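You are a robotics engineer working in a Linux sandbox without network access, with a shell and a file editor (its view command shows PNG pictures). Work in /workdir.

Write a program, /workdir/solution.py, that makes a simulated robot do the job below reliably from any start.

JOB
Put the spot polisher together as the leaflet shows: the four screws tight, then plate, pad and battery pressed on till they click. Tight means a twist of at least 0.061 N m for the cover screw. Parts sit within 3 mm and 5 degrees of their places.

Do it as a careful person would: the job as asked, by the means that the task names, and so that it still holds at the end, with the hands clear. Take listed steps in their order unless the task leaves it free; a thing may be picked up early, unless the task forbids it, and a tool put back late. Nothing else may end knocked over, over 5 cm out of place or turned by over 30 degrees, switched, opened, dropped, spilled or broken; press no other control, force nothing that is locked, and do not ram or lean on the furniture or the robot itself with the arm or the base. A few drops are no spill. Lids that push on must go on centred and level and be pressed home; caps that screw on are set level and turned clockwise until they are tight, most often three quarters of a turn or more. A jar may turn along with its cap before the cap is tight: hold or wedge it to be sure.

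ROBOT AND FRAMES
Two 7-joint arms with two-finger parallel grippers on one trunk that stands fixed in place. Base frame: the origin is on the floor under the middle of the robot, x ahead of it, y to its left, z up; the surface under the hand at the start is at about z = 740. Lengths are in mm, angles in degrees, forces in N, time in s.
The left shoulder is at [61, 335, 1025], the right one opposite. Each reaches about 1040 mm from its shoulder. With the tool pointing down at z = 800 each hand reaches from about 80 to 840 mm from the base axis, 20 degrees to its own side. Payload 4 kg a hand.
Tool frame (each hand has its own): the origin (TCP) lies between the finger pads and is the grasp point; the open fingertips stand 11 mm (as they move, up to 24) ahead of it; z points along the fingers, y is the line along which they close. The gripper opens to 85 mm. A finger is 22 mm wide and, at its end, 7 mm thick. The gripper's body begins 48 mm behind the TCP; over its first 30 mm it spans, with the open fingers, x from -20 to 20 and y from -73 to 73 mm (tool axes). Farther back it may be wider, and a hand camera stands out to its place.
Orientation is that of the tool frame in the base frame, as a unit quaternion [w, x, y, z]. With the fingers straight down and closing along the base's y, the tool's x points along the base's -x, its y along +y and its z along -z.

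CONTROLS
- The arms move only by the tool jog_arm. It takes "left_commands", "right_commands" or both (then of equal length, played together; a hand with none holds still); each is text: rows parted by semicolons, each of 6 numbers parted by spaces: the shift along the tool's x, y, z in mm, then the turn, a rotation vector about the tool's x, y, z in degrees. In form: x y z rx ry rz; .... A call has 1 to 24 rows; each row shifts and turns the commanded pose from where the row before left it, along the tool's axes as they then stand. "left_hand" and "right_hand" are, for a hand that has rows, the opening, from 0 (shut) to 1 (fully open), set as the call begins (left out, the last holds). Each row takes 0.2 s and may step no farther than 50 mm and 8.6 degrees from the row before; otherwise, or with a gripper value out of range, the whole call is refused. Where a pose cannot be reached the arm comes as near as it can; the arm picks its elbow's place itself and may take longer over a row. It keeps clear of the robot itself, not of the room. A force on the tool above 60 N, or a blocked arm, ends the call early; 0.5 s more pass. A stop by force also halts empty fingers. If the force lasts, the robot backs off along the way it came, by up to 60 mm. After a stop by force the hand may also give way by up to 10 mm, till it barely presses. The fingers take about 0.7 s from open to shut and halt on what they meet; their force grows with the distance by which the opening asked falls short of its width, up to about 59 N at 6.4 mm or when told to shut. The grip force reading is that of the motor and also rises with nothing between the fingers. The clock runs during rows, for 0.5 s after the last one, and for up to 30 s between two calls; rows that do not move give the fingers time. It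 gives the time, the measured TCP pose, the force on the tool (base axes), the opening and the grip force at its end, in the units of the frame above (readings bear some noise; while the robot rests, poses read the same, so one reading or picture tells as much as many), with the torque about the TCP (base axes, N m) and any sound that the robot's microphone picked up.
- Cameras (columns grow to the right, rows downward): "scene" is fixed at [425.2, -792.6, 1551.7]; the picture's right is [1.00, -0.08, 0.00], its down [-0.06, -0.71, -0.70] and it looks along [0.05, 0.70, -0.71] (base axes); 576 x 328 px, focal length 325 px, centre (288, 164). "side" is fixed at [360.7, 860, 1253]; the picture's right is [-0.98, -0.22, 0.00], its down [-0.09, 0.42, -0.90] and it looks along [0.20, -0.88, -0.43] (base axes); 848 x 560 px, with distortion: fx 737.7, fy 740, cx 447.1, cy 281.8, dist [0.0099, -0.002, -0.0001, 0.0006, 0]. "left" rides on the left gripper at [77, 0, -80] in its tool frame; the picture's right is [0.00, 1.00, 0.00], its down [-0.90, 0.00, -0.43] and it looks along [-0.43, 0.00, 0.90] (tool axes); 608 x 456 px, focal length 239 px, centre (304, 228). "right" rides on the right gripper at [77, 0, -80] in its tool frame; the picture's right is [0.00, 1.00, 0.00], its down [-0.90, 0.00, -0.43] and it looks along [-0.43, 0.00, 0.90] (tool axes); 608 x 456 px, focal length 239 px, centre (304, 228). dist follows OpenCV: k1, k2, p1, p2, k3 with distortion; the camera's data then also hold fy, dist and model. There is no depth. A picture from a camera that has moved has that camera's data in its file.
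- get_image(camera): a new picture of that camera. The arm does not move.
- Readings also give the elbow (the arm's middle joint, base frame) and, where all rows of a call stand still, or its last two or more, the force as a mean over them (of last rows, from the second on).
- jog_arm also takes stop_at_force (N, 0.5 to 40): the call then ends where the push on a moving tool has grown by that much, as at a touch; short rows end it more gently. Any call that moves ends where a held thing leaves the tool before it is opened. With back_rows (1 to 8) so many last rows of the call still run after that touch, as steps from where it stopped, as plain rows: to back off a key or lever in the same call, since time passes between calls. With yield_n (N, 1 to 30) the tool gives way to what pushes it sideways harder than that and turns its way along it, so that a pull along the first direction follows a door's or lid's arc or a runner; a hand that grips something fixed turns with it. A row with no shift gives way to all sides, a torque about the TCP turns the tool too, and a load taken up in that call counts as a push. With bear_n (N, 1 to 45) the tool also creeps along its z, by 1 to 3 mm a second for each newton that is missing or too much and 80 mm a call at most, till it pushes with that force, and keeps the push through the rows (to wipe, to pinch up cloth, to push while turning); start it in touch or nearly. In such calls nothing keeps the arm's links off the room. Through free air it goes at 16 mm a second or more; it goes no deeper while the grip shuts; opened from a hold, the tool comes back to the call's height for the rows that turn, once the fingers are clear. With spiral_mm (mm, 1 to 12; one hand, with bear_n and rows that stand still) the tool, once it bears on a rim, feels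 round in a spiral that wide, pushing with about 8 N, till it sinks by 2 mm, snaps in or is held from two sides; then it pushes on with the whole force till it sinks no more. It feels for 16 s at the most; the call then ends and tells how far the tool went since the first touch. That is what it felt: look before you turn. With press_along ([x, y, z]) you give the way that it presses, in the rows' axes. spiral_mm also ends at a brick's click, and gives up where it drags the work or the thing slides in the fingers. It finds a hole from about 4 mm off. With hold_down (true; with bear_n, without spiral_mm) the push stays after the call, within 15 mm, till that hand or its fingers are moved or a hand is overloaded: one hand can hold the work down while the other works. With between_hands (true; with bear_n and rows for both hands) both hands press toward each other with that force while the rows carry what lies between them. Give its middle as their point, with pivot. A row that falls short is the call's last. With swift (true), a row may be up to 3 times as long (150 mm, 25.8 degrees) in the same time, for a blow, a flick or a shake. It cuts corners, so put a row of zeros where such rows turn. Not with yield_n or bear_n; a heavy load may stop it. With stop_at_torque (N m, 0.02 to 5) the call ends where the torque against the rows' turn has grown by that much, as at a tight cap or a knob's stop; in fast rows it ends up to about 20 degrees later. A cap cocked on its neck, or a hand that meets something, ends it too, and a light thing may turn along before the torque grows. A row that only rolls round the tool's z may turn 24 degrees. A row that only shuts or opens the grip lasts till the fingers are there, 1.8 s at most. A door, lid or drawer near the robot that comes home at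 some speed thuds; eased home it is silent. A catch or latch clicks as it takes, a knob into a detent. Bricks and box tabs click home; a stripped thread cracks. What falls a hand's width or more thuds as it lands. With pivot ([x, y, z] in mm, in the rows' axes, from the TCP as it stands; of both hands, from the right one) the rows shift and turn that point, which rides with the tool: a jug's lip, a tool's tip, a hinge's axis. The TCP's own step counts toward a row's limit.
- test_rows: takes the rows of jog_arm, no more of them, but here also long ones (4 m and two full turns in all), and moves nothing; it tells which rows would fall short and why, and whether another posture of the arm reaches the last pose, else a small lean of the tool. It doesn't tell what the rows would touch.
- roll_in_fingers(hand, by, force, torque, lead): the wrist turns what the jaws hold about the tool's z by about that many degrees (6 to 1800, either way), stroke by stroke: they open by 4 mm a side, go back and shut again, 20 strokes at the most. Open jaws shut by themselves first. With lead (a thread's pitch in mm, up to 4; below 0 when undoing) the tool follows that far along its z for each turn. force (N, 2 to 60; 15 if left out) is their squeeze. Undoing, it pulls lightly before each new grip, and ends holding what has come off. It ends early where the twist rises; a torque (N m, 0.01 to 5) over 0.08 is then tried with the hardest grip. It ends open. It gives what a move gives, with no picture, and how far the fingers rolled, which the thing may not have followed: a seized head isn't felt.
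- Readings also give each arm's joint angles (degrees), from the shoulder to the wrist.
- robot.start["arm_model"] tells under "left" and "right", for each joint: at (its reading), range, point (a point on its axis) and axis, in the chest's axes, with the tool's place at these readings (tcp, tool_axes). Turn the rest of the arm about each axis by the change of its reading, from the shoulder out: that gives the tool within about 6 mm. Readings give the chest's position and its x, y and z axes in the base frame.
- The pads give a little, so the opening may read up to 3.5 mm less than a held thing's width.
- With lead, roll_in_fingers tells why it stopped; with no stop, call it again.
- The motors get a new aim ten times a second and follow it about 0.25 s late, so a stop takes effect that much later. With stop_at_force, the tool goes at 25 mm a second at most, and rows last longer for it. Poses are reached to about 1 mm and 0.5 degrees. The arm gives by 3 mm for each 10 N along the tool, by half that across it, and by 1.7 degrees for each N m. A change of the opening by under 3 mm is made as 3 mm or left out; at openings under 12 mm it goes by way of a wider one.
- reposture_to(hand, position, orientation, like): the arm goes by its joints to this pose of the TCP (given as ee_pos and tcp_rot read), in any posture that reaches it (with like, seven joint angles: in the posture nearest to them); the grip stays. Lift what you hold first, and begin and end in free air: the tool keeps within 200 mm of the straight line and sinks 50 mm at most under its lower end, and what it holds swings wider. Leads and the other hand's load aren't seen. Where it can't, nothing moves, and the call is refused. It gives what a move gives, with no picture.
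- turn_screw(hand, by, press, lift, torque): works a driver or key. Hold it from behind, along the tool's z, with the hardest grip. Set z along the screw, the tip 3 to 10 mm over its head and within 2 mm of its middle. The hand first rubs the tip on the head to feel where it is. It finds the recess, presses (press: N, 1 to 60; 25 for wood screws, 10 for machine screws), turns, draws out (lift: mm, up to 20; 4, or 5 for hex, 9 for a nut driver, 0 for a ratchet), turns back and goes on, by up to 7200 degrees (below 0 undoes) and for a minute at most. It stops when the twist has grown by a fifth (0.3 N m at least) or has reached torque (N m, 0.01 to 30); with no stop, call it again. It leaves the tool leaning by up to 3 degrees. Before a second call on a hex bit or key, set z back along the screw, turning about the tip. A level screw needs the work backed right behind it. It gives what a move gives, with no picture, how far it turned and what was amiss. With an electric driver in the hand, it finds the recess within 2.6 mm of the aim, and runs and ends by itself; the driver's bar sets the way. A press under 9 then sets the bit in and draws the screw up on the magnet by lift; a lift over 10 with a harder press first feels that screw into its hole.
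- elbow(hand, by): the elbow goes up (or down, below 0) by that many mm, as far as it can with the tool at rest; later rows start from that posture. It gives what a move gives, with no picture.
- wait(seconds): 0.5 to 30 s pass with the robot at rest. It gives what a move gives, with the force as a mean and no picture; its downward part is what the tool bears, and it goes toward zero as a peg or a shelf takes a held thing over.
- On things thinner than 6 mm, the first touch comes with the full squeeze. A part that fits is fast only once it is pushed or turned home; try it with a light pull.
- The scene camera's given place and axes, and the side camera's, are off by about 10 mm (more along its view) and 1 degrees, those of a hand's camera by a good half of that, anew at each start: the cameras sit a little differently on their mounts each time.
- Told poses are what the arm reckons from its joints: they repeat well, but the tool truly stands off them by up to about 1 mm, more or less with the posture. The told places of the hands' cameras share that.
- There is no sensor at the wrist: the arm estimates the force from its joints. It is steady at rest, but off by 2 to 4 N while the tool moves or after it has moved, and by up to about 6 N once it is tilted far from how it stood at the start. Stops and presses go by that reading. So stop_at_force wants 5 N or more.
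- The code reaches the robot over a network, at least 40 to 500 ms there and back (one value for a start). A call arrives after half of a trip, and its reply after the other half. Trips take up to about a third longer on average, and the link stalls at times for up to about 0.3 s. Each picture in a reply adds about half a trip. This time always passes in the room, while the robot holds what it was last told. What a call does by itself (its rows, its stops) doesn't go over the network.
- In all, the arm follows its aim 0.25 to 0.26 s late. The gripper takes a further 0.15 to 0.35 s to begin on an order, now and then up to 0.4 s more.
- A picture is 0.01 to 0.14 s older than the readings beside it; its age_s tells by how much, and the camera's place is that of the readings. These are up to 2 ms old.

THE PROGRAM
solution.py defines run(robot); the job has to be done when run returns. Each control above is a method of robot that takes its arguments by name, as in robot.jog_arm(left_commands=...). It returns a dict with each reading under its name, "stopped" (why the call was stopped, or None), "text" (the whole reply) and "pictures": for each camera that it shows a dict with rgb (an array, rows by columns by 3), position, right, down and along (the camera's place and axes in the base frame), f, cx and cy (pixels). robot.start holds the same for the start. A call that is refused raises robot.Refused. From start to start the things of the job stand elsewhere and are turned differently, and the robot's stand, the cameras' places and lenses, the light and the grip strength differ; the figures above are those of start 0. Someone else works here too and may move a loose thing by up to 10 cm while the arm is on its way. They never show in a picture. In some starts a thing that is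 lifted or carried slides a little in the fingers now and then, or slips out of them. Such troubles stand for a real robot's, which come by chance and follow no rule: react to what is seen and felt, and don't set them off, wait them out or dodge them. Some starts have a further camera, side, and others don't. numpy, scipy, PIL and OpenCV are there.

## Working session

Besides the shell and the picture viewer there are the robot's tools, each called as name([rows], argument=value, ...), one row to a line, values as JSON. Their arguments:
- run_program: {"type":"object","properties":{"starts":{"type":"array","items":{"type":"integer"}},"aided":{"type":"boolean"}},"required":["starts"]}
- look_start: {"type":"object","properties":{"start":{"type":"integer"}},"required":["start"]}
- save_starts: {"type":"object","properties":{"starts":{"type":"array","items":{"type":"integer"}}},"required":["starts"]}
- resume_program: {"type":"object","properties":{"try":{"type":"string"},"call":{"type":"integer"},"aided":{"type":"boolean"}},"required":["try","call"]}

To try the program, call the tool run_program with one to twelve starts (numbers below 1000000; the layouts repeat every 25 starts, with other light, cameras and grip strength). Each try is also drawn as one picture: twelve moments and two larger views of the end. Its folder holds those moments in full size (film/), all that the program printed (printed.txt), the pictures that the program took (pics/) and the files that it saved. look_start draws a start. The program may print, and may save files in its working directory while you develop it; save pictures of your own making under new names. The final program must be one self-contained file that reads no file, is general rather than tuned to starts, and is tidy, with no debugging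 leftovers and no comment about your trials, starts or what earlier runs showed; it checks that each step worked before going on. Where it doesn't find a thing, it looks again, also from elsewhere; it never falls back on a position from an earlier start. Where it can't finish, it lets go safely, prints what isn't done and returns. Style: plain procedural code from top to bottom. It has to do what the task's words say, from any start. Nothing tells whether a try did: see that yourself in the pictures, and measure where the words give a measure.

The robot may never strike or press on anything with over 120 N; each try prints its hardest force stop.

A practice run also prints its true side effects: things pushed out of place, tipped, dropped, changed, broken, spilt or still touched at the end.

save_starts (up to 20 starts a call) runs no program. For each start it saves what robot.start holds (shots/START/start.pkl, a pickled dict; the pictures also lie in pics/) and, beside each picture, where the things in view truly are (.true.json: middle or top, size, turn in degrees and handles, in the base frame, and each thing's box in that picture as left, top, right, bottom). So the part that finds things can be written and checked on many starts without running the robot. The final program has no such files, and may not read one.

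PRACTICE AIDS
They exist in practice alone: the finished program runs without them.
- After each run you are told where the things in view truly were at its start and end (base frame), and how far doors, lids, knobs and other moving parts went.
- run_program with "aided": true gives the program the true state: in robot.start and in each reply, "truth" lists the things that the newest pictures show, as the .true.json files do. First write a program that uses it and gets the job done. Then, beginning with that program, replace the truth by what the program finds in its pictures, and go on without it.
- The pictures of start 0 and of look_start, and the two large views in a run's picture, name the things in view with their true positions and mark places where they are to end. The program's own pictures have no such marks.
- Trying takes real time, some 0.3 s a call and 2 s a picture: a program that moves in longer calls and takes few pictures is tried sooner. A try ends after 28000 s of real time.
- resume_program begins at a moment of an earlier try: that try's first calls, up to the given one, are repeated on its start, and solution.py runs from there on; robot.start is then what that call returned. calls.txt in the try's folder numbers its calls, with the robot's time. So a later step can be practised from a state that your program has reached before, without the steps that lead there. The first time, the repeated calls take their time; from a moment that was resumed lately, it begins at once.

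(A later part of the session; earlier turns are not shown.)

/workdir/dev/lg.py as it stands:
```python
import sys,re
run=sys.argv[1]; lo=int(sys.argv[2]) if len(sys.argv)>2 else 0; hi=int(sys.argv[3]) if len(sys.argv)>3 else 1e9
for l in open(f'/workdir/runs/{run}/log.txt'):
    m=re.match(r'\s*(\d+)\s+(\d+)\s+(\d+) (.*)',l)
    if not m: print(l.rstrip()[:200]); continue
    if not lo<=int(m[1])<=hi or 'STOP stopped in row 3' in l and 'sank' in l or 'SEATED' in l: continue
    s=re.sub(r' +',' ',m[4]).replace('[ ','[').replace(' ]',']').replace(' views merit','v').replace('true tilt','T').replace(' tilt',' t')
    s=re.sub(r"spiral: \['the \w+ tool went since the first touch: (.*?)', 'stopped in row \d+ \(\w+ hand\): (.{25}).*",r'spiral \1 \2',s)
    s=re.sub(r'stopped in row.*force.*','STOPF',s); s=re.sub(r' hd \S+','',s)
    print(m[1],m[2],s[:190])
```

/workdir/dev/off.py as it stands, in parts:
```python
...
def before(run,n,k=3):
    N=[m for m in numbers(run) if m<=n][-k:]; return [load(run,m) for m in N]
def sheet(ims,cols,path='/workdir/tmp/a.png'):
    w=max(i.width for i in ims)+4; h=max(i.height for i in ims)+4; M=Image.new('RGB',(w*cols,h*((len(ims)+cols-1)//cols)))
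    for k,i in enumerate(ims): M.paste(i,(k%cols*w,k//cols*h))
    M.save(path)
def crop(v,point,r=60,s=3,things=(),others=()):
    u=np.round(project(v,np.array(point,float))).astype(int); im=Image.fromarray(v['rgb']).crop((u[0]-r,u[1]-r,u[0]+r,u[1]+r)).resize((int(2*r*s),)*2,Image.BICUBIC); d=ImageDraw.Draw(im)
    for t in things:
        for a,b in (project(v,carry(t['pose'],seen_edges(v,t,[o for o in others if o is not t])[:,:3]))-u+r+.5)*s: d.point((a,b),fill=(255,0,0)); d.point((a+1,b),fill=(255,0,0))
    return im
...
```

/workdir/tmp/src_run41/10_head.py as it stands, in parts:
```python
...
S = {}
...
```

```bash
cd /workdir && cat dev/off.py; ls runs/042_start143 | head -80; cat dev/build.py
```

```text
import sys,glob,pickle,time,os
sys.path.insert(0,'/workdir/dev')
from PIL import Image, ImageDraw
for _p in sorted(glob.glob('/workdir/src/*.py')): exec(compile(open(_p).read(),_p,'exec'))
from an import montage
np.set_printoptions(precision=2,suppress=True,linewidth=170)
NAMES={'small red bearing':'red bearing','spindle gear':'spindle','gear cover':'cover','cover screw':'screw','large blue bearing':'blue bearing','spindle spacer':'spacer','brass counterweight':'counterweight','head shroud':'shroud','backing plate':'plate','spot pad':'pad','slim battery pack':'battery'}
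def reset():
    S.clear(); M=shift(77,0,-80); M[:3,:3]=np.array([[0,1,0],[-0.9026,0,-0.4305],[-0.4305,0,0.9026]]).T
    S.update(offset={h:np.zeros(3) for h in HANDS},clicked=False,missed=[],bias={h:np.zeros(3) for h in HANDS},lens={h:dict(pose=np.eye(4)) for h in HANDS},things={},table=740.,rng=np.random.default_rng(0),shoulder={h:np.array([61,335.*SIDE[h],1025]) for h in HANDS})
def mk(o):
    p=dict(o['pic'])
    if p['rgb'].ndim<3: p['rgb']=cv2.imdecode(p['rgb'],1)
    v=develop(o['hand'],p,o['tool'],o['width']); v['rgb']=p['rgb']; v['truth']=o.get('truth'); v['read']=o['tool']; return v
def lviews(run,name):
    O=pickle.load(open(f'/workdir/runs/{run}/{name}.pkl','rb'))
    if name=='survey':
        for o in O[:2]: S['bias'][o['hand']]=(told_pose(o['pic'])@inv(MOUNT))[:3,3]-o['tool'][:3,3]
    return [mk(o) for o in O]
def truth(start):
    out={}
    for f in glob.glob(f'/workdir/shots/{start%25}/pics/*.true.json'):
        import json
        j=json.load(open(f))
        for t in (j if isinstance(j,list) else j.get('things',j)): out[(t['name'],tuple(t['centre']))]=t
    return list(out.values())
def overlay(v,things,s=3,crop=None,pad=10,others=(),size=450):
    U=[project(v,carry(t['pose'],seen_edges(v,t,[o for o in others if o is not t])[:,:3])) for t in things]
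    u=np.vstack(U)
    if len(u)==0: return Image.new('RGB',(10,10))
    if crop is None: lo=np.floor(u.min(0)-pad).astype(int);hi=np.ceil(u.max(0)+pad).astype(int)
    else: lo,hi=np.array(crop[:2]),np.array(crop[2:])
    s=min(s,size/max(hi-lo))
    im=Image.fromarray(v['rgb']).crop((*lo,*hi));im=im.resize((int(im.width*s),int(im.height*s)),Image.BICUBIC);d=ImageDraw.Draw(im)
    for a,b in (u-lo+.5)*s: d.point((a,b),fill=(255,0,0)); d.point((a+1,b),fill=(0,255,0)); d.point((a,b+1),fill=(0,255,255))
    return im

RUNS=['008_start%d'%k for k in (0,1,4,5,6,7,9,14,17,18,20,22)]
def truths(V):
    out={}
    for v in V:
        for t in v['truth'] or []: out[(t['name'],)+tuple(np.round(np.array(t['centre'])/ (1 if t['name']=='cover screw' else 1e4)))]=t
    return list(out.values())
def true_fixture(T):
    H=np.array([t['centre'] for t in T if t['name']=='tee hex key'][0])+[-25,435,0]; H[2]=740
    return {k:dict(shape=SHAPES[k],pose=shift(*H+d)) for k,d in (('body',[0,0,0]),('key stand',[0,-390,0]),('block',[130,-350,0]))}
def mid(t): return carry(t['pose'],t['shape']['middle'])
def tilt(t): return angle_between(t['pose'][:3,2],UP)
def restore(run):
    reset(); V=lviews(run,'survey'); d=pickle.load(open(f'/workdir/tmp/{run}.pkl','rb'))
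    for h in HANDS: S['lens'][h]['pose']=d['lens'][h]
    for v,p in zip(V,d['views']): v['pose']=p
    S['table']=d['table']; S['things']={k:dict(shape=shape_of(k),pose=p) for k,p in d['things'].items()}
    return V
def best_views(V,x,n=2):
    sc=[len(seen_edges(v,x,[t for t in S['things'].values() if t is not x]))/norm(camera(v)[:3,3]-mid(x))**2 for v in V]
    return [V[i] for i in np.argsort(sc)[::-1][:n]]
def load(run,n,state=True):
    d=pickle.load(open(f'/workdir/runs/{run}/v{n:04d}.pkl','rb'))
    if state:
        reset(); S.update({k:d[k] for k in ('table','held','offset','lens','aim','reading','busy')}); S['things']={k:dict(shape=shape_of(k),pose=p) for k,p in d['things'].items()}
    fs=sorted((f for f in glob.glob(f'/workdir/runs/{run}/pics/*.png') if '/000_' not in f),key=lambda f:int(os.path.basename(f).split('_')[0]))
    k=len(fs)-len(numbers(run)); f=fs[(k if k>2 else 0)+numbers(run).index(n)]; assert d['hand'] in f[-10:]
    rgb=np.array(Image.open(f).convert('RGB')); P=d['pose']
    v=develop(d['hand'],dict(rgb=rgb,position=P[:3,3],right=P[:3,0],down=P[:3,1],along=P[:3,2],f=d['f'],cx=d['centre'][0]+.5,cy=d['centre'][1]+.5),d['tool'],d['width'])
    v['pose']=P; v['tool']=v['gripper']['pose']=d['tool']; v['rgb']=rgb; v['truth']=d['truth']; v['n']=n; v['held']=d['held']; v['things']=d['things']
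    return v
def numbers(run): return sorted(int(f[-8:-4]) for f in glob.glob(f'/workdir/runs/{run}/v[0-9]*.pkl'))
def before(run,n,k=3):
    N=[m for m in numbers(run) if m<=n][-k:]; return [load(run,m) for m in N]
def sheet(ims,cols,path='/workdir/tmp/a.png'):
    w=max(i.width for i in ims)+4; h=max(i.height for i in ims)+4; M=Image.new('RGB',(w*cols,h*((len(ims)+cols-1)//cols)))
    for k,i in enumerate(ims): M.paste(i,(k%cols*w,k//cols*h))
    M.save(path)
def crop(v,point,r=60,s=3,things=(),others=()):
    u=np.round(project(v,np.array(point,float))).astype(int); im=Image.fromarray(v['rgb']).crop((u[0]-r,u[1]-r,u[0]+r,u[1]+r)).resize((int(2*r*s),)*2,Image.BICUBIC); d=ImageDraw.Draw(im)
    for t in things:
        for a,b in (project(v,carry(t['pose'],seen_edges(v,t,[o for o in others if o is not t])[:,:3]))-u+r+.5)*s: d.point((a,b),fill=(255,0,0)); d.point((a+1,b),fill=(255,0,0))
    return im
PICOFF=2
calls.txt
film
film.png
jogs.txt
log.txt
pics
printed.txt
s0000.pkl
s0028.pkl
solution.py
v0005.pkl
v0007.pkl
v0009.pkl
v0011.pkl
v0013.pkl
v0015.pkl
v0018.pkl
v0020.pkl
v0022.pkl
v0024.pkl
v0026.pkl
v0028.pkl
v0031.pkl
v0034.pkl
v0037.pkl
v0039.pkl
v0050.pkl
v0053.pkl
v0056.pkl
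v0059.pkl
v0062.pkl
v0065.pkl
v0068.pkl
v0071.pkl
v0074.pkl
v0077.pkl
v0080.pkl
v0087.pkl
v0090.pkl
v0093.pkl
v0096.pkl
v0098.pkl
v0100.pkl
v0102.pkl
v0104.pkl
v0106.pkl
v0109.pkl
v0111.pkl
v0113.pkl
v0115.pkl
v0117.pkl
v0119.pkl
v0121.pkl
v0124.pkl
v0126.pkl
v0129.pkl
v0132.pkl
v0135.pkl
v0138.pkl
v0140.pkl
v0143.pkl
v0146.pkl
v0148.pkl
v0151.pkl
v0154.pkl
v0157.pkl
v0160.pkl
v0163.pkl
v0168.pkl
v0171.pkl
v0174.pkl
v0177.pkl
v0182.pkl
v0185.pkl
v0188.pkl
v0191.pkl
v0196.pkl
v0199.pkl
v0202.pkl
v0205.pkl
# usage: build.py [final] | [resume=RUN/sNNNN.pkl] [until=NAME] [extra dev files]
import sys,glob
a=dict(x.split('=') for x in sys.argv[1:] if '=' in x)
parts=sorted(glob.glob('/workdir/src/*.py'))+([] if 'final' in sys.argv else ['/workdir/dev/log.py'])+['/workdir/'+x for x in sys.argv[1:] if x.endswith('.py')]
s=''.join(open(p).read() for p in parts)
if 'final' not in sys.argv: s+='\nRESUME,UNTIL,LIMIT,SKIP=%r,%r,%s,%r\n'%(a.get('resume'),a.get('until'),a.get('limit',400),a.get('skip','').split(','))
compile(s,'solution.py','exec'); open('/workdir/solution.py','w').write(s)
```

```bash
cd /workdir && cat > tmp/v.py <<'E'
exec(open('dev/off.py').read())
run='042_start143'
V=before(run,93,3)+before(run,160,3)
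x=S['things']['red bearing']
ims=[crop(v,[630,90,795],40,4) for v in V]
sheet(ims,3)
E
python3 tmp/v.py; sed -n 60,110p runs/042_start143/jogs.txt | cut -c1-230; tail -20 dev/log.py
```

```text
88 left 1 [ 0.   0.  -0.4  0.   0.   0. ] {} aim0 [598.1  48.7 843. ] -> [598.1  48.7 843. ] F [0.3, 1.6, -0.7] w 85.1 0.1 J [29. 51.  4. 66. -3. 64.  5.] 
89 left 8 [ -60.1 -139.6    0.8    0.     0.     0. ] {'left_hand': 1.0} aim0 [598.1  48.7 843.4] -> [616.3 199.5 842.7] F [1.3, 0.2, -1.3] w 85.1 0.0 J [15. 46.  3. 75. -2. 59. 19.] 
91 left 1 [ 0.   0.  -0.6  0.   0.   0. ] {} aim0 [616.4 199.7 842.8] -> [616.6 199.7 842.7] F [1.4, 0.3, -1.3] w 85.1 0.0 J [15. 46.  3. 75. -2. 59. 19.] 
92 left 15 [17.3 39.8  0.8  0.   0.  90. ] {'left_hand': 1.0} aim0 [616.4 199.7 843.4] -> [580.6 166.7 842.4] F [1.5, 1.1, -1.1] w 85.1 0.1 J [  6.  45. -20.  81.  17.  56.  90.] 
94 left 1 [ 0.   0.  -1.1  0.   0.   0. ] {} aim0 [580.7 167.  842.3] -> [580.7 167.1 843.3] F [-1.0, 1.2, 0.1] w 85.1 0.0 J [  6.  45. -20.  81.  17.  56.  90.] 
95 left 19 [-209.9   -9.7 -106.6    0.     0.  -120. ] {'left_hand': 1.0} aim0 [580.7 167.  843.4] -> [480.6 400.3 950.3] F [0.2, -0.9, -2.4] w 85.1 0.0 J [-3. 22.  9. 98. -4. 60. 14.] 
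97 left 10 [206.   -0.4  33.2   0.   22.    0. ] {'left_hand': 1.0} aim0 [480.1 399.6 949.9] -> [690.1 400.8 950. ] F [-0.6, -0.8, -2.0] w 85.1 0.0 J [ -3.  34.   8.  82. -11.  43.  16.] 
99 left 10 [ 27.3 200.5  11.9   0.    3.    0. ] {'left_hand': 1.0} aim0 [690.2 400.5 950.1] -> [719.8 199.4 949.9] F [-2.2, 0.8, -2.3] w 85.1 0.1 J [22. 38. 14. 76. -5. 42. -9.] 
101 left 9 [-35.6 189.9 -16.8   0.    0.    0. ] {'left_hand': 1.0} aim0 [719.3 199.9 949.8] -> [680.1  10.1 950. ] F [-1.3, 1.1, -2.7] w 85.1 0.0 J [ 43.  44.  20.  66.  -1.  50. -30.] 
103 left 14 [-162.5   47.6  -42.2  -10.2  -22.    50. ] {'left_hand': 1.0} aim0 [680.2   9.9 950.4] -> [500.2  30.3 950.5] F [-0.3, 0.0, -3.1] w 85.1 0.1 J [35. 35.  2. 76. -1. 69. 17.] 
105 left 11 [-104.5 -130.5    0.4    0.     0.   -50. ] {'left_hand': 1.0} aim0 [500.3  30.2 950.4] -> [469.2 199.5 949.6] F [1.1, 0.6, -2.8] w 85.1 0.0 J [ 28.  22.  14.  98.  -6.  60. -12.] 
107 left 12 [ -42.1 -309.5  -50.5    0.     0.   -20. ] {} aim0 [469.1 199.  949.5] -> [ 381.   500.5 1000.7] F [-0.1, -0.5, -3.2] w 85.1 0.0 J [ -4.  11.  29. 104.  -6.  66.  15.] 
108 right 8 [  75.5 -118.8   50.     0.     0.   -20. ] {'right_hand': 1.0} aim0 [ 380.1 -500.1 1000. ] -> [ 479.9 -400.   949.6] F [-1.0, -1.8, 1.7] w 85.1 0.1 J [-2. 21. 10. 99. -4. 60. 14.] 
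110 right 10 [206.2  -0.   33.5   0.   22.    0. ] {'right_hand': 1.0} aim0 [ 479.8 -400.   950.2] -> [ 690.3 -400.8  950.3] F [-0.1, -2.1, -0.3] w 85.1 0.1 J [ -4.  34.   7.  82. -10.  43.  15.] 
112 right 10 [  27.7 -201.2   11.7    0.     3.     0. ] {'right_hand': 1.0} aim0 [ 689.9 -401.2  949.8] -> [ 720.1 -200.2  948.8] F [0.0, -3.6, -0.4] w 85.1 0.2 J [ 21.  38.  13.  76.  -4.  42. -10.] 
114 right 9 [ -36.5 -190.5  -18.5    0.     0.     0. ] {'right_hand': 1.0} aim0 [ 720.9 -200.5  948.7] -> [680.   -9.8 949.3] F [0.0, -4.5, 0.0] w 85.1 0.0 J [ 43.  44.  20.  66.  -2.  50. -30.] 
116 right 14 [-162.8  -47.8  -42.8   10.2  -22.   -50. ] {'right_hand': 1.0} aim0 [680.7  -9.9 949.8] -> [500.6 -29.7 950.7] F [0.3, -2.6, -0.1] w 85.1 0.0 J [35. 34.  1. 76. -0. 69. 16.] 
118 right 11 [-104.3  131.5   -0.1    0.     0.    50. ] {'right_hand': 1.0} aim0 [499.6 -29.4 949.9] -> [ 469.5 -199.6  950.3] F [0.6, -1.9, 0.8] w 85.1 0.1 J [ 28.  22.  14.  98.  -5.  61. -12.] 
120 right 15 [122.9 -64.7 158.4 -13.9  24.7  60.2] {'right_hand': 1.0} aim0 [ 469.6 -199.6  950.5] -> [ 645.3 -226.6  810.4] F [-0.4, -2.8, 0.3] w 85.1 0.1 J [ 47.  56.  41.  82.  -6.  45. -79.] 
122 right 1 [ 18.2  -0.2 -31.9   0.    0.    0. ] {} aim0 [ 645.1 -226.5  810.9] -> [ 645.7 -226.1  848.8] F [0.4, -2.8, 0.5] w 85.1 0.0 J [ 47.  53.  42.  81.  -4.  49. -78.] 
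123 right 12 [168.8  68.9  23.2   7.4 -28.4 -30.3] {'right_hand': 1.0} aim0 [ 645.1 -226.5  847.6] -> [ 707.8 -396.   879.7] F [-0.6, -1.2, -0.1] w 85.1 0.0 J [ -0.  56.  16.  49. -13.  77. -17.] 
125 right 10 [ -45.9 -194.1   73.7    0.     0.     0. ] {'right_hand': 1.0} aim0 [ 707.6 -396.2  879.5] -> [ 764.2 -204.5  805.2] F [1.7, -1.7, 0.6] w 85.1 0.0 J [ 13.  73.  15.  23. -15.  84. -36.] 
127 right 1 [  0.    0.  -37.9   0.    0.    0. ] {} aim0 [ 764.  -204.7  805.5] -> [ 764.6 -205.6  843.8] F [0.9, -2.1, 0.3] w 85.1 0.1 J [ 12.  72.  15.  18. -14.  90. -37.] 
128 right 9 [-29.7 -12.4  56.5   0.    0.   30. ] {'right_hand': 1.0} aim0 [ 764.  -204.7  843.4] -> [ 750.1 -176.6  786.5] F [1.4, -2.1, -0.6] w 85.1 0.1 J [ 16.  72.  18.  31. -17.  79. -67.] 
130 right 2 [  0.   0. -57.   0.   0.   0.] {} aim0 [ 750.4 -176.1  786.4] -> [ 749.6 -176.1  843.7] F [0.9, -3.1, -1.8] w 85.1 0.0 J [ 16.  69.  18.  26. -16.  86. -68.] 
131 right 20 [-105.1   51.5   56.5    0.     0.  -120. ] {'right_hand': 1.0} aim0 [ 750.4 -176.1  843.4] -> [ 618.7 -229.2  787.2] F [-0.1, -1.9, 0.4] w 85.1 0.0 J [ 7. 50. -6. 79.  6. 51. 45.] 
133 right 2 [ -0.3   0.3 -48.4   0.    0.    0. ] {} aim0 [ 618.9 -229.9  787.3] -> [ 618.9 -230.3  835.4] F [-0.6, -2.4, -1.2] w 85.1 0.1 J [ 7. 46. -6. 77.  6. 57. 46.] 
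134 right 19 [ -4.   15.1  48.9   0.4  -0.1 120. ] {'right_hand': 1.0} aim0 [ 618.9 -229.9  835.6] -> [ 616.3 -248.3  786.4] F [0.4, -2.1, 0.8] w 85.1 0.0 J [ 20.  51.  22.  81. -22.  52. -52.] 
136 right 2 [ -0.2  -0.3 -56.9   0.    0.    0. ] {} aim0 [ 615.8 -247.4  786.7] -> [ 615.4 -247.4  843.6] F [0.4, -3.1, -0.3] w 85.1 0.2 J [ 22.  46.  25.  79. -21.  59. -52.] 
137 right 7 [-49.9 -46.5 -15.6  -0.3   0.2   0.3] {'right_hand': 1.0} aim0 [ 615.8 -247.4  843.7] -> [ 630.4 -180.9  859.3] F [0.1, -2.1, 0.4] w 85.1 0.0 J [ 27.  49.  26.  70. -21.  66. -61.] 
139 right 20 [  93.   -31.9   72.6    0.     0.  -120. ] {'right_hand': 1.0} aim0 [ 631.2 -181.1  859.3] -> [ 746.3 -151.2  786.4] F [0.1, -3.0, 0.9] w 85.1 0.1 J [15. 72.  0. 28. -0. 80. 45.] 
141 right 2 [ -0.3  -0.2 -57.2   0.    0.    0. ] {} aim0 [ 746.1 -152.   786.3] -> [ 746.4 -151.9  844.3] F [0.6, 0.6, 0.1] w 85.1 0.0 J [15. 70.  0. 22. -0. 88. 45.] 
142 right 10 [ -33.4 -198.1  -15.5   -0.2    0.3   -0.4] {'right_hand': 1.0} aim0 [ 746.1 -152.   843.6] -> [557.9 -82.4 859.7] F [1.5, -2.1, 0.6] w 85.1 0.0 J [27. 43.  1. 78. -1. 58. 34.] 
144 right 16 [-304.2  286.9 -141.6   -0.1   -0.1   80.4] {} aim0 [558.4 -82.  859.1] -> [ 379.4 -498.8  999.6] F [-0.3, -0.7, 0.5] w 85.1 0.0 J [ -5.  10.  27. 105.  -5.  66.  14.] 
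145 left 15 [ 22.6 399.3 141.2   0.    0.  -10. ] {'left_hand': 1.0} aim0 [ 381.   500.5 1000.7] -> [567.6 146.2 858.9] F [-0.7, 1.3, -0.4] w 85.1 0.0 J [ 32.  42.  22.  83. -17.  59. -36.] 
147 left 12 [-40.  203.3  31.9  -7.7  28.7  30. ] {'left_hand': 1.0} aim0 [567.7 146.5 859. ] -> [598.4 -60.  831.6] F [-2.8, -1.0, -2.2] w 85.1 0.0 J [ 62.  50.  29.  84.  -2.  28. -44.] 
149 left 1 [  7.6   0.  -13.1   0.    0.    0. ] {} aim0 [598.8 -59.2 831.5] -> [598.8 -59.  846.5] F [-1.0, 1.6, -2.6] w 85.1 0.0 J [ 62.  49.  30.  84.  -2.  29. -44.] 
150 left 8 [  89.2 -116.6   35.5    0.   -30.     0. ] {'left_hand': 1.0} aim0 [598.8 -59.2 846.6] -> [694.3  57.5 841.1] F [-0.4, 0.9, -0.3] w 85.1 0.0 J [ 26.  65.  10.  35.  -9.  81. -20.] 
152 left 1 [ 0.   0.  -2.2  0.   0.   0. ] {} aim0 [694.2  56.7 841.2] -> [694.6  56.4 843.5] F [-0.8, 1.4, -1.9] w 85.1 0.0 J [ 26.  65.  10.  35.  -9.  81. -20.] 
153 left 8 [-46.6  12.    2.    0.    0.  -30. ] {'left_hand': 1.0} aim0 [694.2  56.7 843.4] -> [650.7  35.4 841.5] F [-0.2, -1.0, -0.6] w 85.1 0.1 J [ 32.  59.  14.  49. -13.  74. -50.] 
155 left 1 [ 0.  0. -2.  0.  0.  0.] {} aim0 [650.   35.9 841.3] -> [650.1  35.8 844. ] F [1.0, 2.5, -0.8] w 85.1 0.1 J [ 32.  59.  14.  49. -13.  74. -50.] 
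156 left 8 [ -52.1 -143.1    2.     0.     0.     0. ] {'left_hand': 1.0} aim0 [650.   35.9 843.4] -> [533.2 133.7 841.7] F [0.4, -1.0, -2.1] w 85.1 0.1 J [ 31.  40.  14.  90. -12.  52. -43.] 
158 left 1 [ 0.   0.  -1.6  0.   0.   0. ] {} aim0 [533.9 133.7 841.8] -> [534.1 133.9 843.7] F [0.3, -0.9, -3.4] w 85.1 0.0 J [ 31.  40.  14.  90. -12.  52. -43.] 
159 left 15 [ 8.7 39.8  2.   0.   0.  90. ] {'left_hand': 1.0} aim0 [533.9 133.7 843.4] -> [535.   88.7 841.6] F [0.7, 2.6, -0.6] w 85.1 0.1 J [ 21.  42. -10.  84.   8.  54.  26.] 
161 left 1 [  0.    0.  -15.3   0.    0.    0. ] {} aim0 [534.8  89.  841.9] -> [535.3  88.8 856.9] F [0.1, -1.4, -2.8] w 85.1 0.0 J [ 21.  41. -10.  84.   8.  56.  26.] 
162 left 12 [ -1.5 -98.4   1.7  -7.8  23.2  37.1] {'left_hand': 0.29411764705882354} aim0 [534.8  89.  857.2] -> [632.6 111.4 847.7] F [-0.4, 2.5, -1.6] w 24.8 0.0 J [ -7.  56. -34.  69.   3.  58.  82.] 
164 left 6 [ 0.7 -0.2 34.5 -0.1  0.   0.1] {'stop_at_force': 9.0} aim0 [632.6 110.9 847.4] -> [631.4  98.3 822.5] F [0.4, 2.9, 0.3] w 24.8 0.0 J [ -6.  58. -33.  70.   4.  55.  82.] stopped in row 5 (left hand): the force on the t
165 left 5 [  0.   0. -35.   0.   0.   0.] {} aim0 [631.4  98.3 822.5] -> [634. 113. 854.] F [1.1, 3.1, -2.5] w 24.8 0.0 J [ -7.  56. -34.  68.   3.  59.  83.] 
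166 left 1 [ 2.   0.  -4.3  0.   0.   0. ] {} aim0 [633.7 112.9 854.1] -> [633.6 113.2 858.8] F [1.4, 0.7, -1.1] w 24.8 0.0 J [ -7.  55. -34.  68.   3.  60.  83.] 
167 left 16 [ 34.4  88.5  36.7  13.2 -19.4 -67.5] {'left_hand': 1.0} aim0 [633.7 112.9 858.8] -> [562.3  39.3 841. ] F [-0.7, 2.0, 0.9] w 84.8 0.2 J [28. 48. -3. 73.  2. 60. -1.] 
169 left 1 [ 0.   0.  -2.2  0.   0.   0. ] {} aim0 [562.4  39.6 841.2] -> [562.2  39.8 843.5] F [-0.3, 1.1, -3.2] w 84.8 0.0 J [28. 47. -3. 73.  2. 60. -1.] 
def persist(step, name, tries):
    log('==', step.__name__, name); pickle.dump(dict(state(), left=len(STEPS) - [s[:2] for s in STEPS].index((step, name))), open('s%04d.pkl' % D['n'], 'wb'))
    D['deadline'] = D['clock'] + (LIMIT if D['clock'] else 1e9); _persist(step, name, tries); D['deadline'] = 1e9
_run, _begin = run, begin
def begin(robot):
    if not RESUME: return _begin(robot)
    d = pickle.load(open('/workdir/runs/' + RESUME, 'rb'))
    S.update(d, missed=[], robot=robot, rng=np.random.default_rng(0), shoulder={h: np.array([61.0, 335.0 * SIDE[h], 1025.0]) for h in HANDS},
             things={k: dict(shape=shape_of(k), pose=p) for k, p in d['things'].items()})
    robot.start = dict(pickle.load(open('/workdir/shots/%d/start.pkl' % (int(RESUME.split('/')[0].split('start')[1]) % 25), 'rb')), **robot.start)
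    if any(norm(np.array(robot.start[h + '_ee_pos']) - S['reading'][h + '_ee_pos']) > 3 for h in HANDS):
        S['reading'] = dict(robot.start); S['aim'] = {h: where(h) for h in HANDS}; S['busy'] = set(HANDS)
    D['n'] = d['call']; line = [l for l in open('/workdir/runs/' + RESUME.split('/')[0] + '/log.txt') if ' == ' in l and int(l.split()[0]) == d['call']][-1]
    del STEPS[:['%s %s' % (s[0].__name__, s[1]) for s in STEPS].index(line.split(' == ')[1].strip())]
    if UNTIL: del STEPS[[s[1] for s in STEPS].index(UNTIL):]
def run(robot):
    if UNTIL and not RESUME: del STEPS[[s[1] for s in STEPS].index(UNTIL):]
    if SKIP: STEPS[:] = [s for s in STEPS if s[0].__name__ not in SKIP and s[1].replace(' ', '') not in SKIP]
    try: _run(Proxy(robot))
    except Exception: log(traceback.format_exc()); raise
```

View /workdir/tmp/a.png

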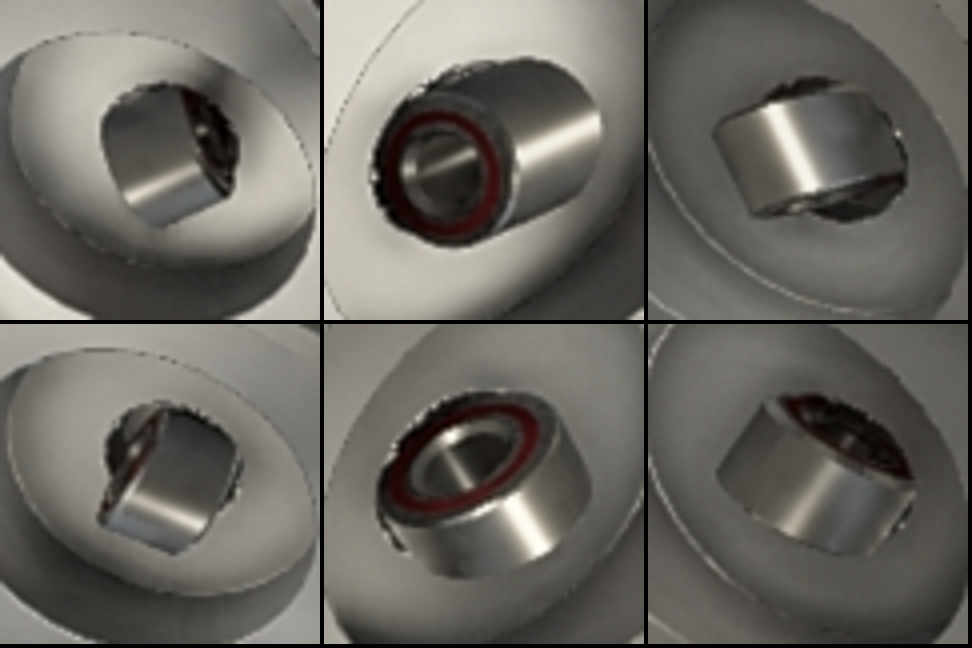

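```bash
cd /workdir && python3 dev/lg.py 042_start148 | cut -c1-260 | head -16; grep -n "" runs/042_start148/jogs.txt | sed -n 22,40p | cut -c1-250; cat tmp/x_drop.py
```

```text
0 0 == look_over table
28 49 stock table 740.6 H [580. 189.7 740.6] missing [] 0.80 0.71 0.67 0.76 0.71 0.67 0.68 0.68 0.70 0.76 0.68 0.67 0.66 0.65 113s
28 49 == mount red bearing
37 94  seen red bearing 3v 0.64 [752.8 314.7 746.2] t 0.0 yaw -166.2 | err [-0.2 0.7 0.2] T 0 yaw -66.0 4s
37 94  plan red bearing left w19 pitch0 lean0 x0.0 d0.4 o39/25 c5.4 [580. 189.7 786.1] 20s
43 116  took merit 0.52 w 18.9 g 50.5 short [0. 0. -0.] offset [0.1 0.3 -0.2]
45 119  hold slid [0. -0.1 -0.] [-0. -0. -0.] w 18.9 g 50.8 offset [0.1 0.2 0.7] [579.6 189.6 813.6] t 0.0 yaw -180.0 | err [-0.4 0.6 1.6] T 0 yaw -80.0
46 122  lower from 21 high 3.1 [0.4 0.4] F [-1.0, 1.5, 4.8] 
47 131  spiral [-1.5, 0.2, -4.6] it sank and bears again, 
50 135  STOP stopped in row 1 (left hand): the arm was blocked (hand on something outside); the commanded pose is now the measured one
50 135 !! the left arm was stopped: stopped in row 1 (left hand): the arm was blocked (hand on something outside); the commanded pose is now the measured one; trying again
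59 148  seen red bearing 3v 0.61 [580.3 189.9 788.2] t 2.8 yaw -180.0 | err [0.3 -0.1 0.2] T 0 yaw -74.0 2s
59 148 == mount spindle
66 163  seen spindle 3v 0.61 [654.9 -271. 780.2] t 0.0 yaw -4.9 | err [-0.1 -1. 0.2] T 0 yaw -16.0 2s
66 163  plan spindle right w10 pitch10 lean10 x-1.0 d8.6 o30/22 c1.7 [580. 189.7 785.6] 2s
71 175  took merit 0.62 w 9.6 g 50.8 short [0. -0. 0.] offset [-0.1 0.1 -0.2]
22:36 left 11 [  40.5 -172.8   64.5   -3.8  -14.3   30. ] {'left_hand': 1.0} aim0 [688.6 225.6 846.4] -> [768.4 386.8 793.9] F [0.1, 0.3, -0.1] w 85.2 0.1 J [ -2.  72.  16.  27. -15.  82.  39.] 
23:38 left 2 [  0.    0.  -62.6   0.    0.    0. ] {} aim0 [769.6 388.3 792.7] -> [769.6 388.3 855.9] F [0.7, 0.1, -1.4] w 85.2 0.0 J [ -2.  70.  16.  20. -15.  90.  38.] 
24:39 left 7 [ 17.8  73.2  50.3  -0.   -0.  -13.8] {'left_hand': 0.4588235294117647} aim0 [769.6 388.3 855.3] -> [752.8 314.5 805.2] F [-0.4, 1.0, -1.5] w 39.3 0.1 J [  6.  67.  19.  37. -18.  77.  21.] 
25:41 left 7 [-0.1 -0.9 35.4 -0.   0.  -0. ] {'stop_at_force': 9.0} aim0 [752.8 313.7 805.4] -> [753.  315.  769.8] F [0.1, -0.7, -1.6] w 39.3 0.0 J [  6.  69.  18.  39. -18.  73.  22.] 
26:42 left 1 [0. 0. 0. 0. 0. 0.] {'left_hand': 0.0} aim0 [753.  314.6 770. ] -> [753.1 315.1 770.1] F [0.1, -0.6, -1.4] w 18.9 50.5 J [  6.  69.  18.  39. -18.  73.  22.] 
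27:43 left 5 [  0.   0. -25.   0.   0.   0.] {} aim0 [753.  314.6 770. ] -> [753.2 314.9 795. ] F [0.8, 0.3, -2.6] w 18.9 50.5 J [  6.  68.  18.  38. -17.  76.  21.] 
28:44 left 16 [-111.8  181.3  -41.9    0.     0.    13.8] {} aim0 [753.1 314.8 795. ] -> [579.4 189.6 836.3] F [-0.4, 0.8, -1.0] w 18.9 50.8 J [ 24.  43.  16.  84. -13.  54.  25.] 
29:46 left 5 [ 0.2 -0.3 21.5  0.   0.   0. ] {'stop_at_force': 9.0} aim0 [579.6 189.5 837.3] -> [580.3 190.  818.9] F [-1.0, 1.5, 4.8] w 18.9 50.8 J [ 24.  45.  15.  85. -14.  52.  26.] 
30:47 left 3 [0. 0. 0. 0. 0. 0.] {'bear_n': 8, 'spiral_mm': 3, 'press_along': [-0.0006428815222151787, 0.00021086013384792062, 0.999999771120651]} aim0 [579.9 189.7 815.8] -> [578.5 190.2 814.4] F [0.3, -0.8, 0.3] w 18.9 50.1 J [ 24.  44.  15.  87. -
31:48 left 1 [0. 0. 0. 0. 0. 0.] {'left_hand': 0.29411764705882354} aim0 [578.5 190.2 814.4] -> [579.  190.8 814.6] F [1.4, 0.9, -0.1] w 22.8 0.0 J [ 24.  44.  15.  88. -13.  49.  25.] 
32:49 left 5 [  0.   0. -35.   0.   0.   0.] {} aim0 [578.5 190.2 814.4] -> [578.9 190.  814.5] F [23.5, -7.3, -39.4] w 23.1 0.0 J [ 24.  45.  15.  86. -13.  50.  25.] 
33:50 left 1 [  0.2  -0.4 -42.4   0.    0.    0. ] {} aim0 [578.9 190.  814.5] -> [579.3 189.7 816.6] F [4.9, 1.2, -2.7] w 24.8 0.0 J [ 24.  45.  14.  84. -11.  53.  24.] stopped in row 1 (left hand): the arm was blocked (hand on something o
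34:51 left 1 [ -0.8  -0.5 -40.4   0.    0.    0. ] {} aim0 [579.3 189.7 816.6] -> [577.6 190.  854.6] F [1.3, 1.4, -3.1] w 25.6 0.0 J [ 24.  42.  15.  82. -10.  59.  23.] 
35:52 left 12 [ 16.8  75.7  20.1  -1.2   0.6 -60.8] {'left_hand': 1.0} aim0 [579.3 189.7 857. ] -> [590.1 109.3 835. ] F [0.7, 1.6, -1.5] w 85.2 0.0 J [ 38.  50.  30.  75. -25.  62. -36.] 
36:54 left 1 [ 0.  -0.1 -9.4  0.   0.   0. ] {} aim0 [590.  109.1 834.6] -> [591.  109.2 844.1] F [-0.2, 1.6, -1.4] w 85.2 0.0 J [ 38.  49.  30.  75. -24.  63. -36.] 
37:55 left 8 [  -2.8 -152.3    9.1   -0.5   -0.     0.4] {'left_hand': 1.0} aim0 [590.  109.1 844.1] -> [511.4 239.5 836.2] F [1.7, 0.3, -1.4] w 85.2 0.0 J [ 31.  37.  30. 102. -24.  48. -20.] 
38:57 left 1 [ 0.   0.  -7.5  0.   0.   0. ] {} aim0 [511.1 239.  836.2] -> [511.6 238.9 842.9] F [0.6, 0.2, -1.5] w 85.2 0.0 J [ 31.  36.  30. 101. -23.  49. -20.] 
39:58 left 15 [-34.4  33.3   7.9   0.    0.   90. ] {'left_hand': 1.0} aim0 [511.1 239.  843.7] -> [466.1 210.1 835.6] F [0.3, 0.4, -0.5] w 85.2 0.1 J [ 20.  31.   6. 108.  -4.  41.  48.] 
40:60 left 14 [-181.2 -210.9 -164.     0.     0.   -80. ] {} aim0 [466.5 210.9 836. ] -> [ 381.3  500.2 1000.2] F [0.2, -0.5, -1.6] w 85.2 0.1 J [ -2.  11.  32. 104.  -6.  66.  16.] 

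def drop(name, notes):
    if notes: return True
    locate(name)
    thing = S["things"][name]; shape = thing["shape"]; spot = free_spots(name)[0]
    thing["pose"] = spun(shape, thing["pose"])
    want = np.random.default_rng(int(abs(middle(thing)[0] * 100))).uniform(75, 135)
    def goals(name, grip_pose):
        Ps = laid(shape, np.array([tool_pose((0, 0, 0), yaw, lean) @ inv(grip_pose) for lean in range(-60, 61, 10) for yaw in range(0, 360, 60)]), spot)
        return sorted(((abs(angle_between(P[:3, 2], UP) - want) / 3, shift(z=25) @ P) for P in Ps), key=lambda c: c[0])[:12]
    g = best_grasp(name, thing["pose"], holds(shape), goals, {})
    if not np.isfinite(g["cost"]): return True
    notes.append(1)
    take(g); hover(g["goal"]); withdraw(g["hand"], 85)
    thing["pose"] = shift(z=-25) @ g["goal"]
    log('  DROPPED', name, 'at tilt %.0f' % tilt(thing), spot)
    return True
STEPS[:] = [x for s in STEPS if s[1] not in SCREWS for x in ([(drop, s[1], 2), s] if s[0] is mount and s[1] in ("cover", "spindle", "shroud", "plate", "battery", "blue bearing") else [s])]
```

```bash
cd /workdir && for d in runs/0[234]*; do [ -f $d/log.txt ] && grep -A6 "slipped out" $d/log.txt | grep -m20 -E "slipped out|seen" | awk -v d=$d '/slipped out/{p=1;next} p&&/seen/{print d, $0; p=0}' ; done | cut -c6-150 | sed 's/ \+/ /g' | awk '{$2="";$3="";$4="";print}' | cut -c1-110; echo; grep -h "lower from" -B3 runs/0[34]*/log.txt | grep -A3 "hold slid" | head -0; for d in runs/0[234]*; do [ -f $d/log.txt ] && awk '/== mount red/{p=1} /== mount spindle/{p=0} p&&/lower from/{printf "%s ", $8} p&&/spiral/{printf "SP "}' $d/log.txt; done
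```

```text
021_start7    seen cover 3 views merit 0.67 [671.5 190.2 753.8] tilt 5.3 hd 0 yaw 157.1 | err [-0.5 0.2 -1.2] 
021_start7    seen screw 1 3 views merit 0.69 [452.8 -59.1 744.2] tilt 84.0 hd -35 yaw -34.0 | err [-0.2 -1.1 
021_start7    seen screw 3 3 views merit 0.69 [409.5 -56.2 744.2] tilt 84.0 hd 108 yaw 107.7 | err [-1.5 0.8 1
024_start22    seen screw 4 3 views merit 0.22 [538.8 19.7 749.7] tilt 83.3 hd 98 yaw 97.6 | err [-14.2 -47.3 
024_start22    seen counterweight 3 views merit 0.75 [572.1 118.6 745.8] tilt 0.0 hd 7 yaw -63.8 | err [ 2.1 -
024_start22    seen pad 3 views merit 0.77 [ 456. -138.9 751.2] tilt 0.0 hd 30 yaw -46.6 | err [0. 0.1 0.2] tr
027_start101    seen screw 3 3 views merit 0.62 [ 501.3 -203.5 744.5] tilt 84.0 hd 132 yaw 131.2 | err [-1.7 0
027_start102    seen screw 1 3 views merit 0.74 [760.4 43.7 744.9] tilt 84.0 hd 95 yaw 94.5 | err [-0.6 -0.3 1
027_start103    seen screw 4 3 views merit 0.67 [455.2 69.8 744.7] tilt 84.0 hd -118 yaw -120.1 | err [-0.8 0.
027_start110    seen red bearing 3 views merit 0.71 [482. -88.9 746.2] tilt 4.1 hd -4 yaw -54.8 | err [0. 0.1 
027_start115    seen screw 3 3 views merit 0.51 [535.3 -19.9 743.7] tilt 84.0 hd -77 yaw -59.1 | err [0.3 0.1 
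029_start102    seen screw 3 3 views merit 0.71 [ 364.7 -283. 745.1] tilt 84.0 hd -146 yaw -147.6 | err [-0.3 
029_start115    seen cover 3 views merit 0.61 [577. 374.1 751.3] tilt 0.0 hd -23 yaw -21.0 | err [-1. 0.1 0.3]
029_start115    seen screw 3 3 views merit 0.64 [810.4 108.3 744.3] tilt 84.0 hd -85 yaw -84.3 | err [0.4 0.3 
030_start113    seen pad 3 views merit 0.09 [579.1 179.2 890.9] tilt 0.7 hd 114 yaw 119.4 | err [-69.9 73.2 13
030_start119    seen spindle 3 views merit 0.63 [ 648.1 -192.7 776.6] tilt 27.9 hd -6 yaw -12.3 | err [-4.9 1.
030_start119    seen screw 2 3 views merit 0.78 [497.2 91.7 744.1] tilt 84.0 hd 71 yaw 82.3 | err [0.2 0.7 1.1
030_start119    seen plate 3 views merit 0.80 [654.6 -59.4 756.2] tilt 0.0 hd 145 yaw 115.0 | err [-0.4 0.6 1.
030_start124    seen screw 2 3 views merit 0.04 [468.8 130.2 745.1] tilt 84.0 hd 145 yaw -29.6 | err [-47.2 11
030_start124    seen screw 3 3 views merit 0.76 [ 377.1 -149.8 745. ] tilt 84.0 hd -157 yaw -159.2 | err [ 0.1
036_start126    seen cover 3 views merit 0.70 [611.8 203.7 750.6] tilt 0.0 hd 160 yaw 53.6 | err [-0.2 -0.3 -0
036_start126    seen shroud 3 views merit 0.56 [492.4 66.2 772.2] tilt 36.4 hd -42 yaw -154.4 | err [-0.6 1.2 
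036_start131    seen spindle 3 views merit 0.66 [ 496.7 -143.1 761.1] tilt 105.8 hd -85 yaw 94.6 | err [-2.3 -
037_start130    seen spindle 3 views merit 0.57 [ 442.9 -452. 761.7] tilt 104.3 hd 150 yaw -130.9 | err [ 0.9 
037_start134    seen screw 2 3 views merit 0.76 [516.4 187.8 744.9] tilt 84.0 hd -137 yaw -133.9 | err [-0.6 -
037_start134    seen pad 3 views merit 0.81 [509.8 20.5 751.6] tilt 0.0 hd -108 yaw 163.9 | err [-0.2 -0.5 0.6
037_start134    seen pad 3 views merit 0.78 [510.1 18.3 751.2] tilt 0.0 hd 51 yaw -79.4 | err [0.1 0.3 0.2] tr
037_start147    seen red bearing 3 views merit 0.03 [441.7 -48.4 746.2] tilt 0.0 hd 36 yaw -120.2 1s
040_start125    seen pad 3 views merit 0.84 [709.7 -20.7 751.3] tilt 0.0 hd 177 yaw 83.8 | err [-0.3 0.3 0.3] 
041_start127    seen screw 3 3 views merit 0.60 [ 494.1 -142.1 744.6] tilt 84.0 hd 10 yaw 9.5 | err [0.1 0.9 1
042_start143    seen red bearing 3 views merit 0.43 [629.9 89.5 793. ] tilt 72.4 hd 78 yaw 99.9 | err [0.9 0.5

-0.5 -0.5 -0.3 -0.2 -0.3 -0.8 -0.4 -0.2 0.2 -0.5 -0.4 -0.4 -0.2 -0.2 -0.3 0.0 -0.1 -0.2 -0.3 0.0 -0.2 -0.0 -0.5 0.6 0.2 2.7 SP -0.3 -0.4 0.4 -0.0 0.3 -0.4 -0.2 0.1 0.1 -0.9 -0.2 -0.6 0.0 -0.3 0.1 -0.1 -0.3 0.1 0.3 0.0 -0.3 -0.4 0.1 -0.1 -0.8 2.8 SP 0.0 -0.4 -0.8 0.2 -0.0 3.1 SP 
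```

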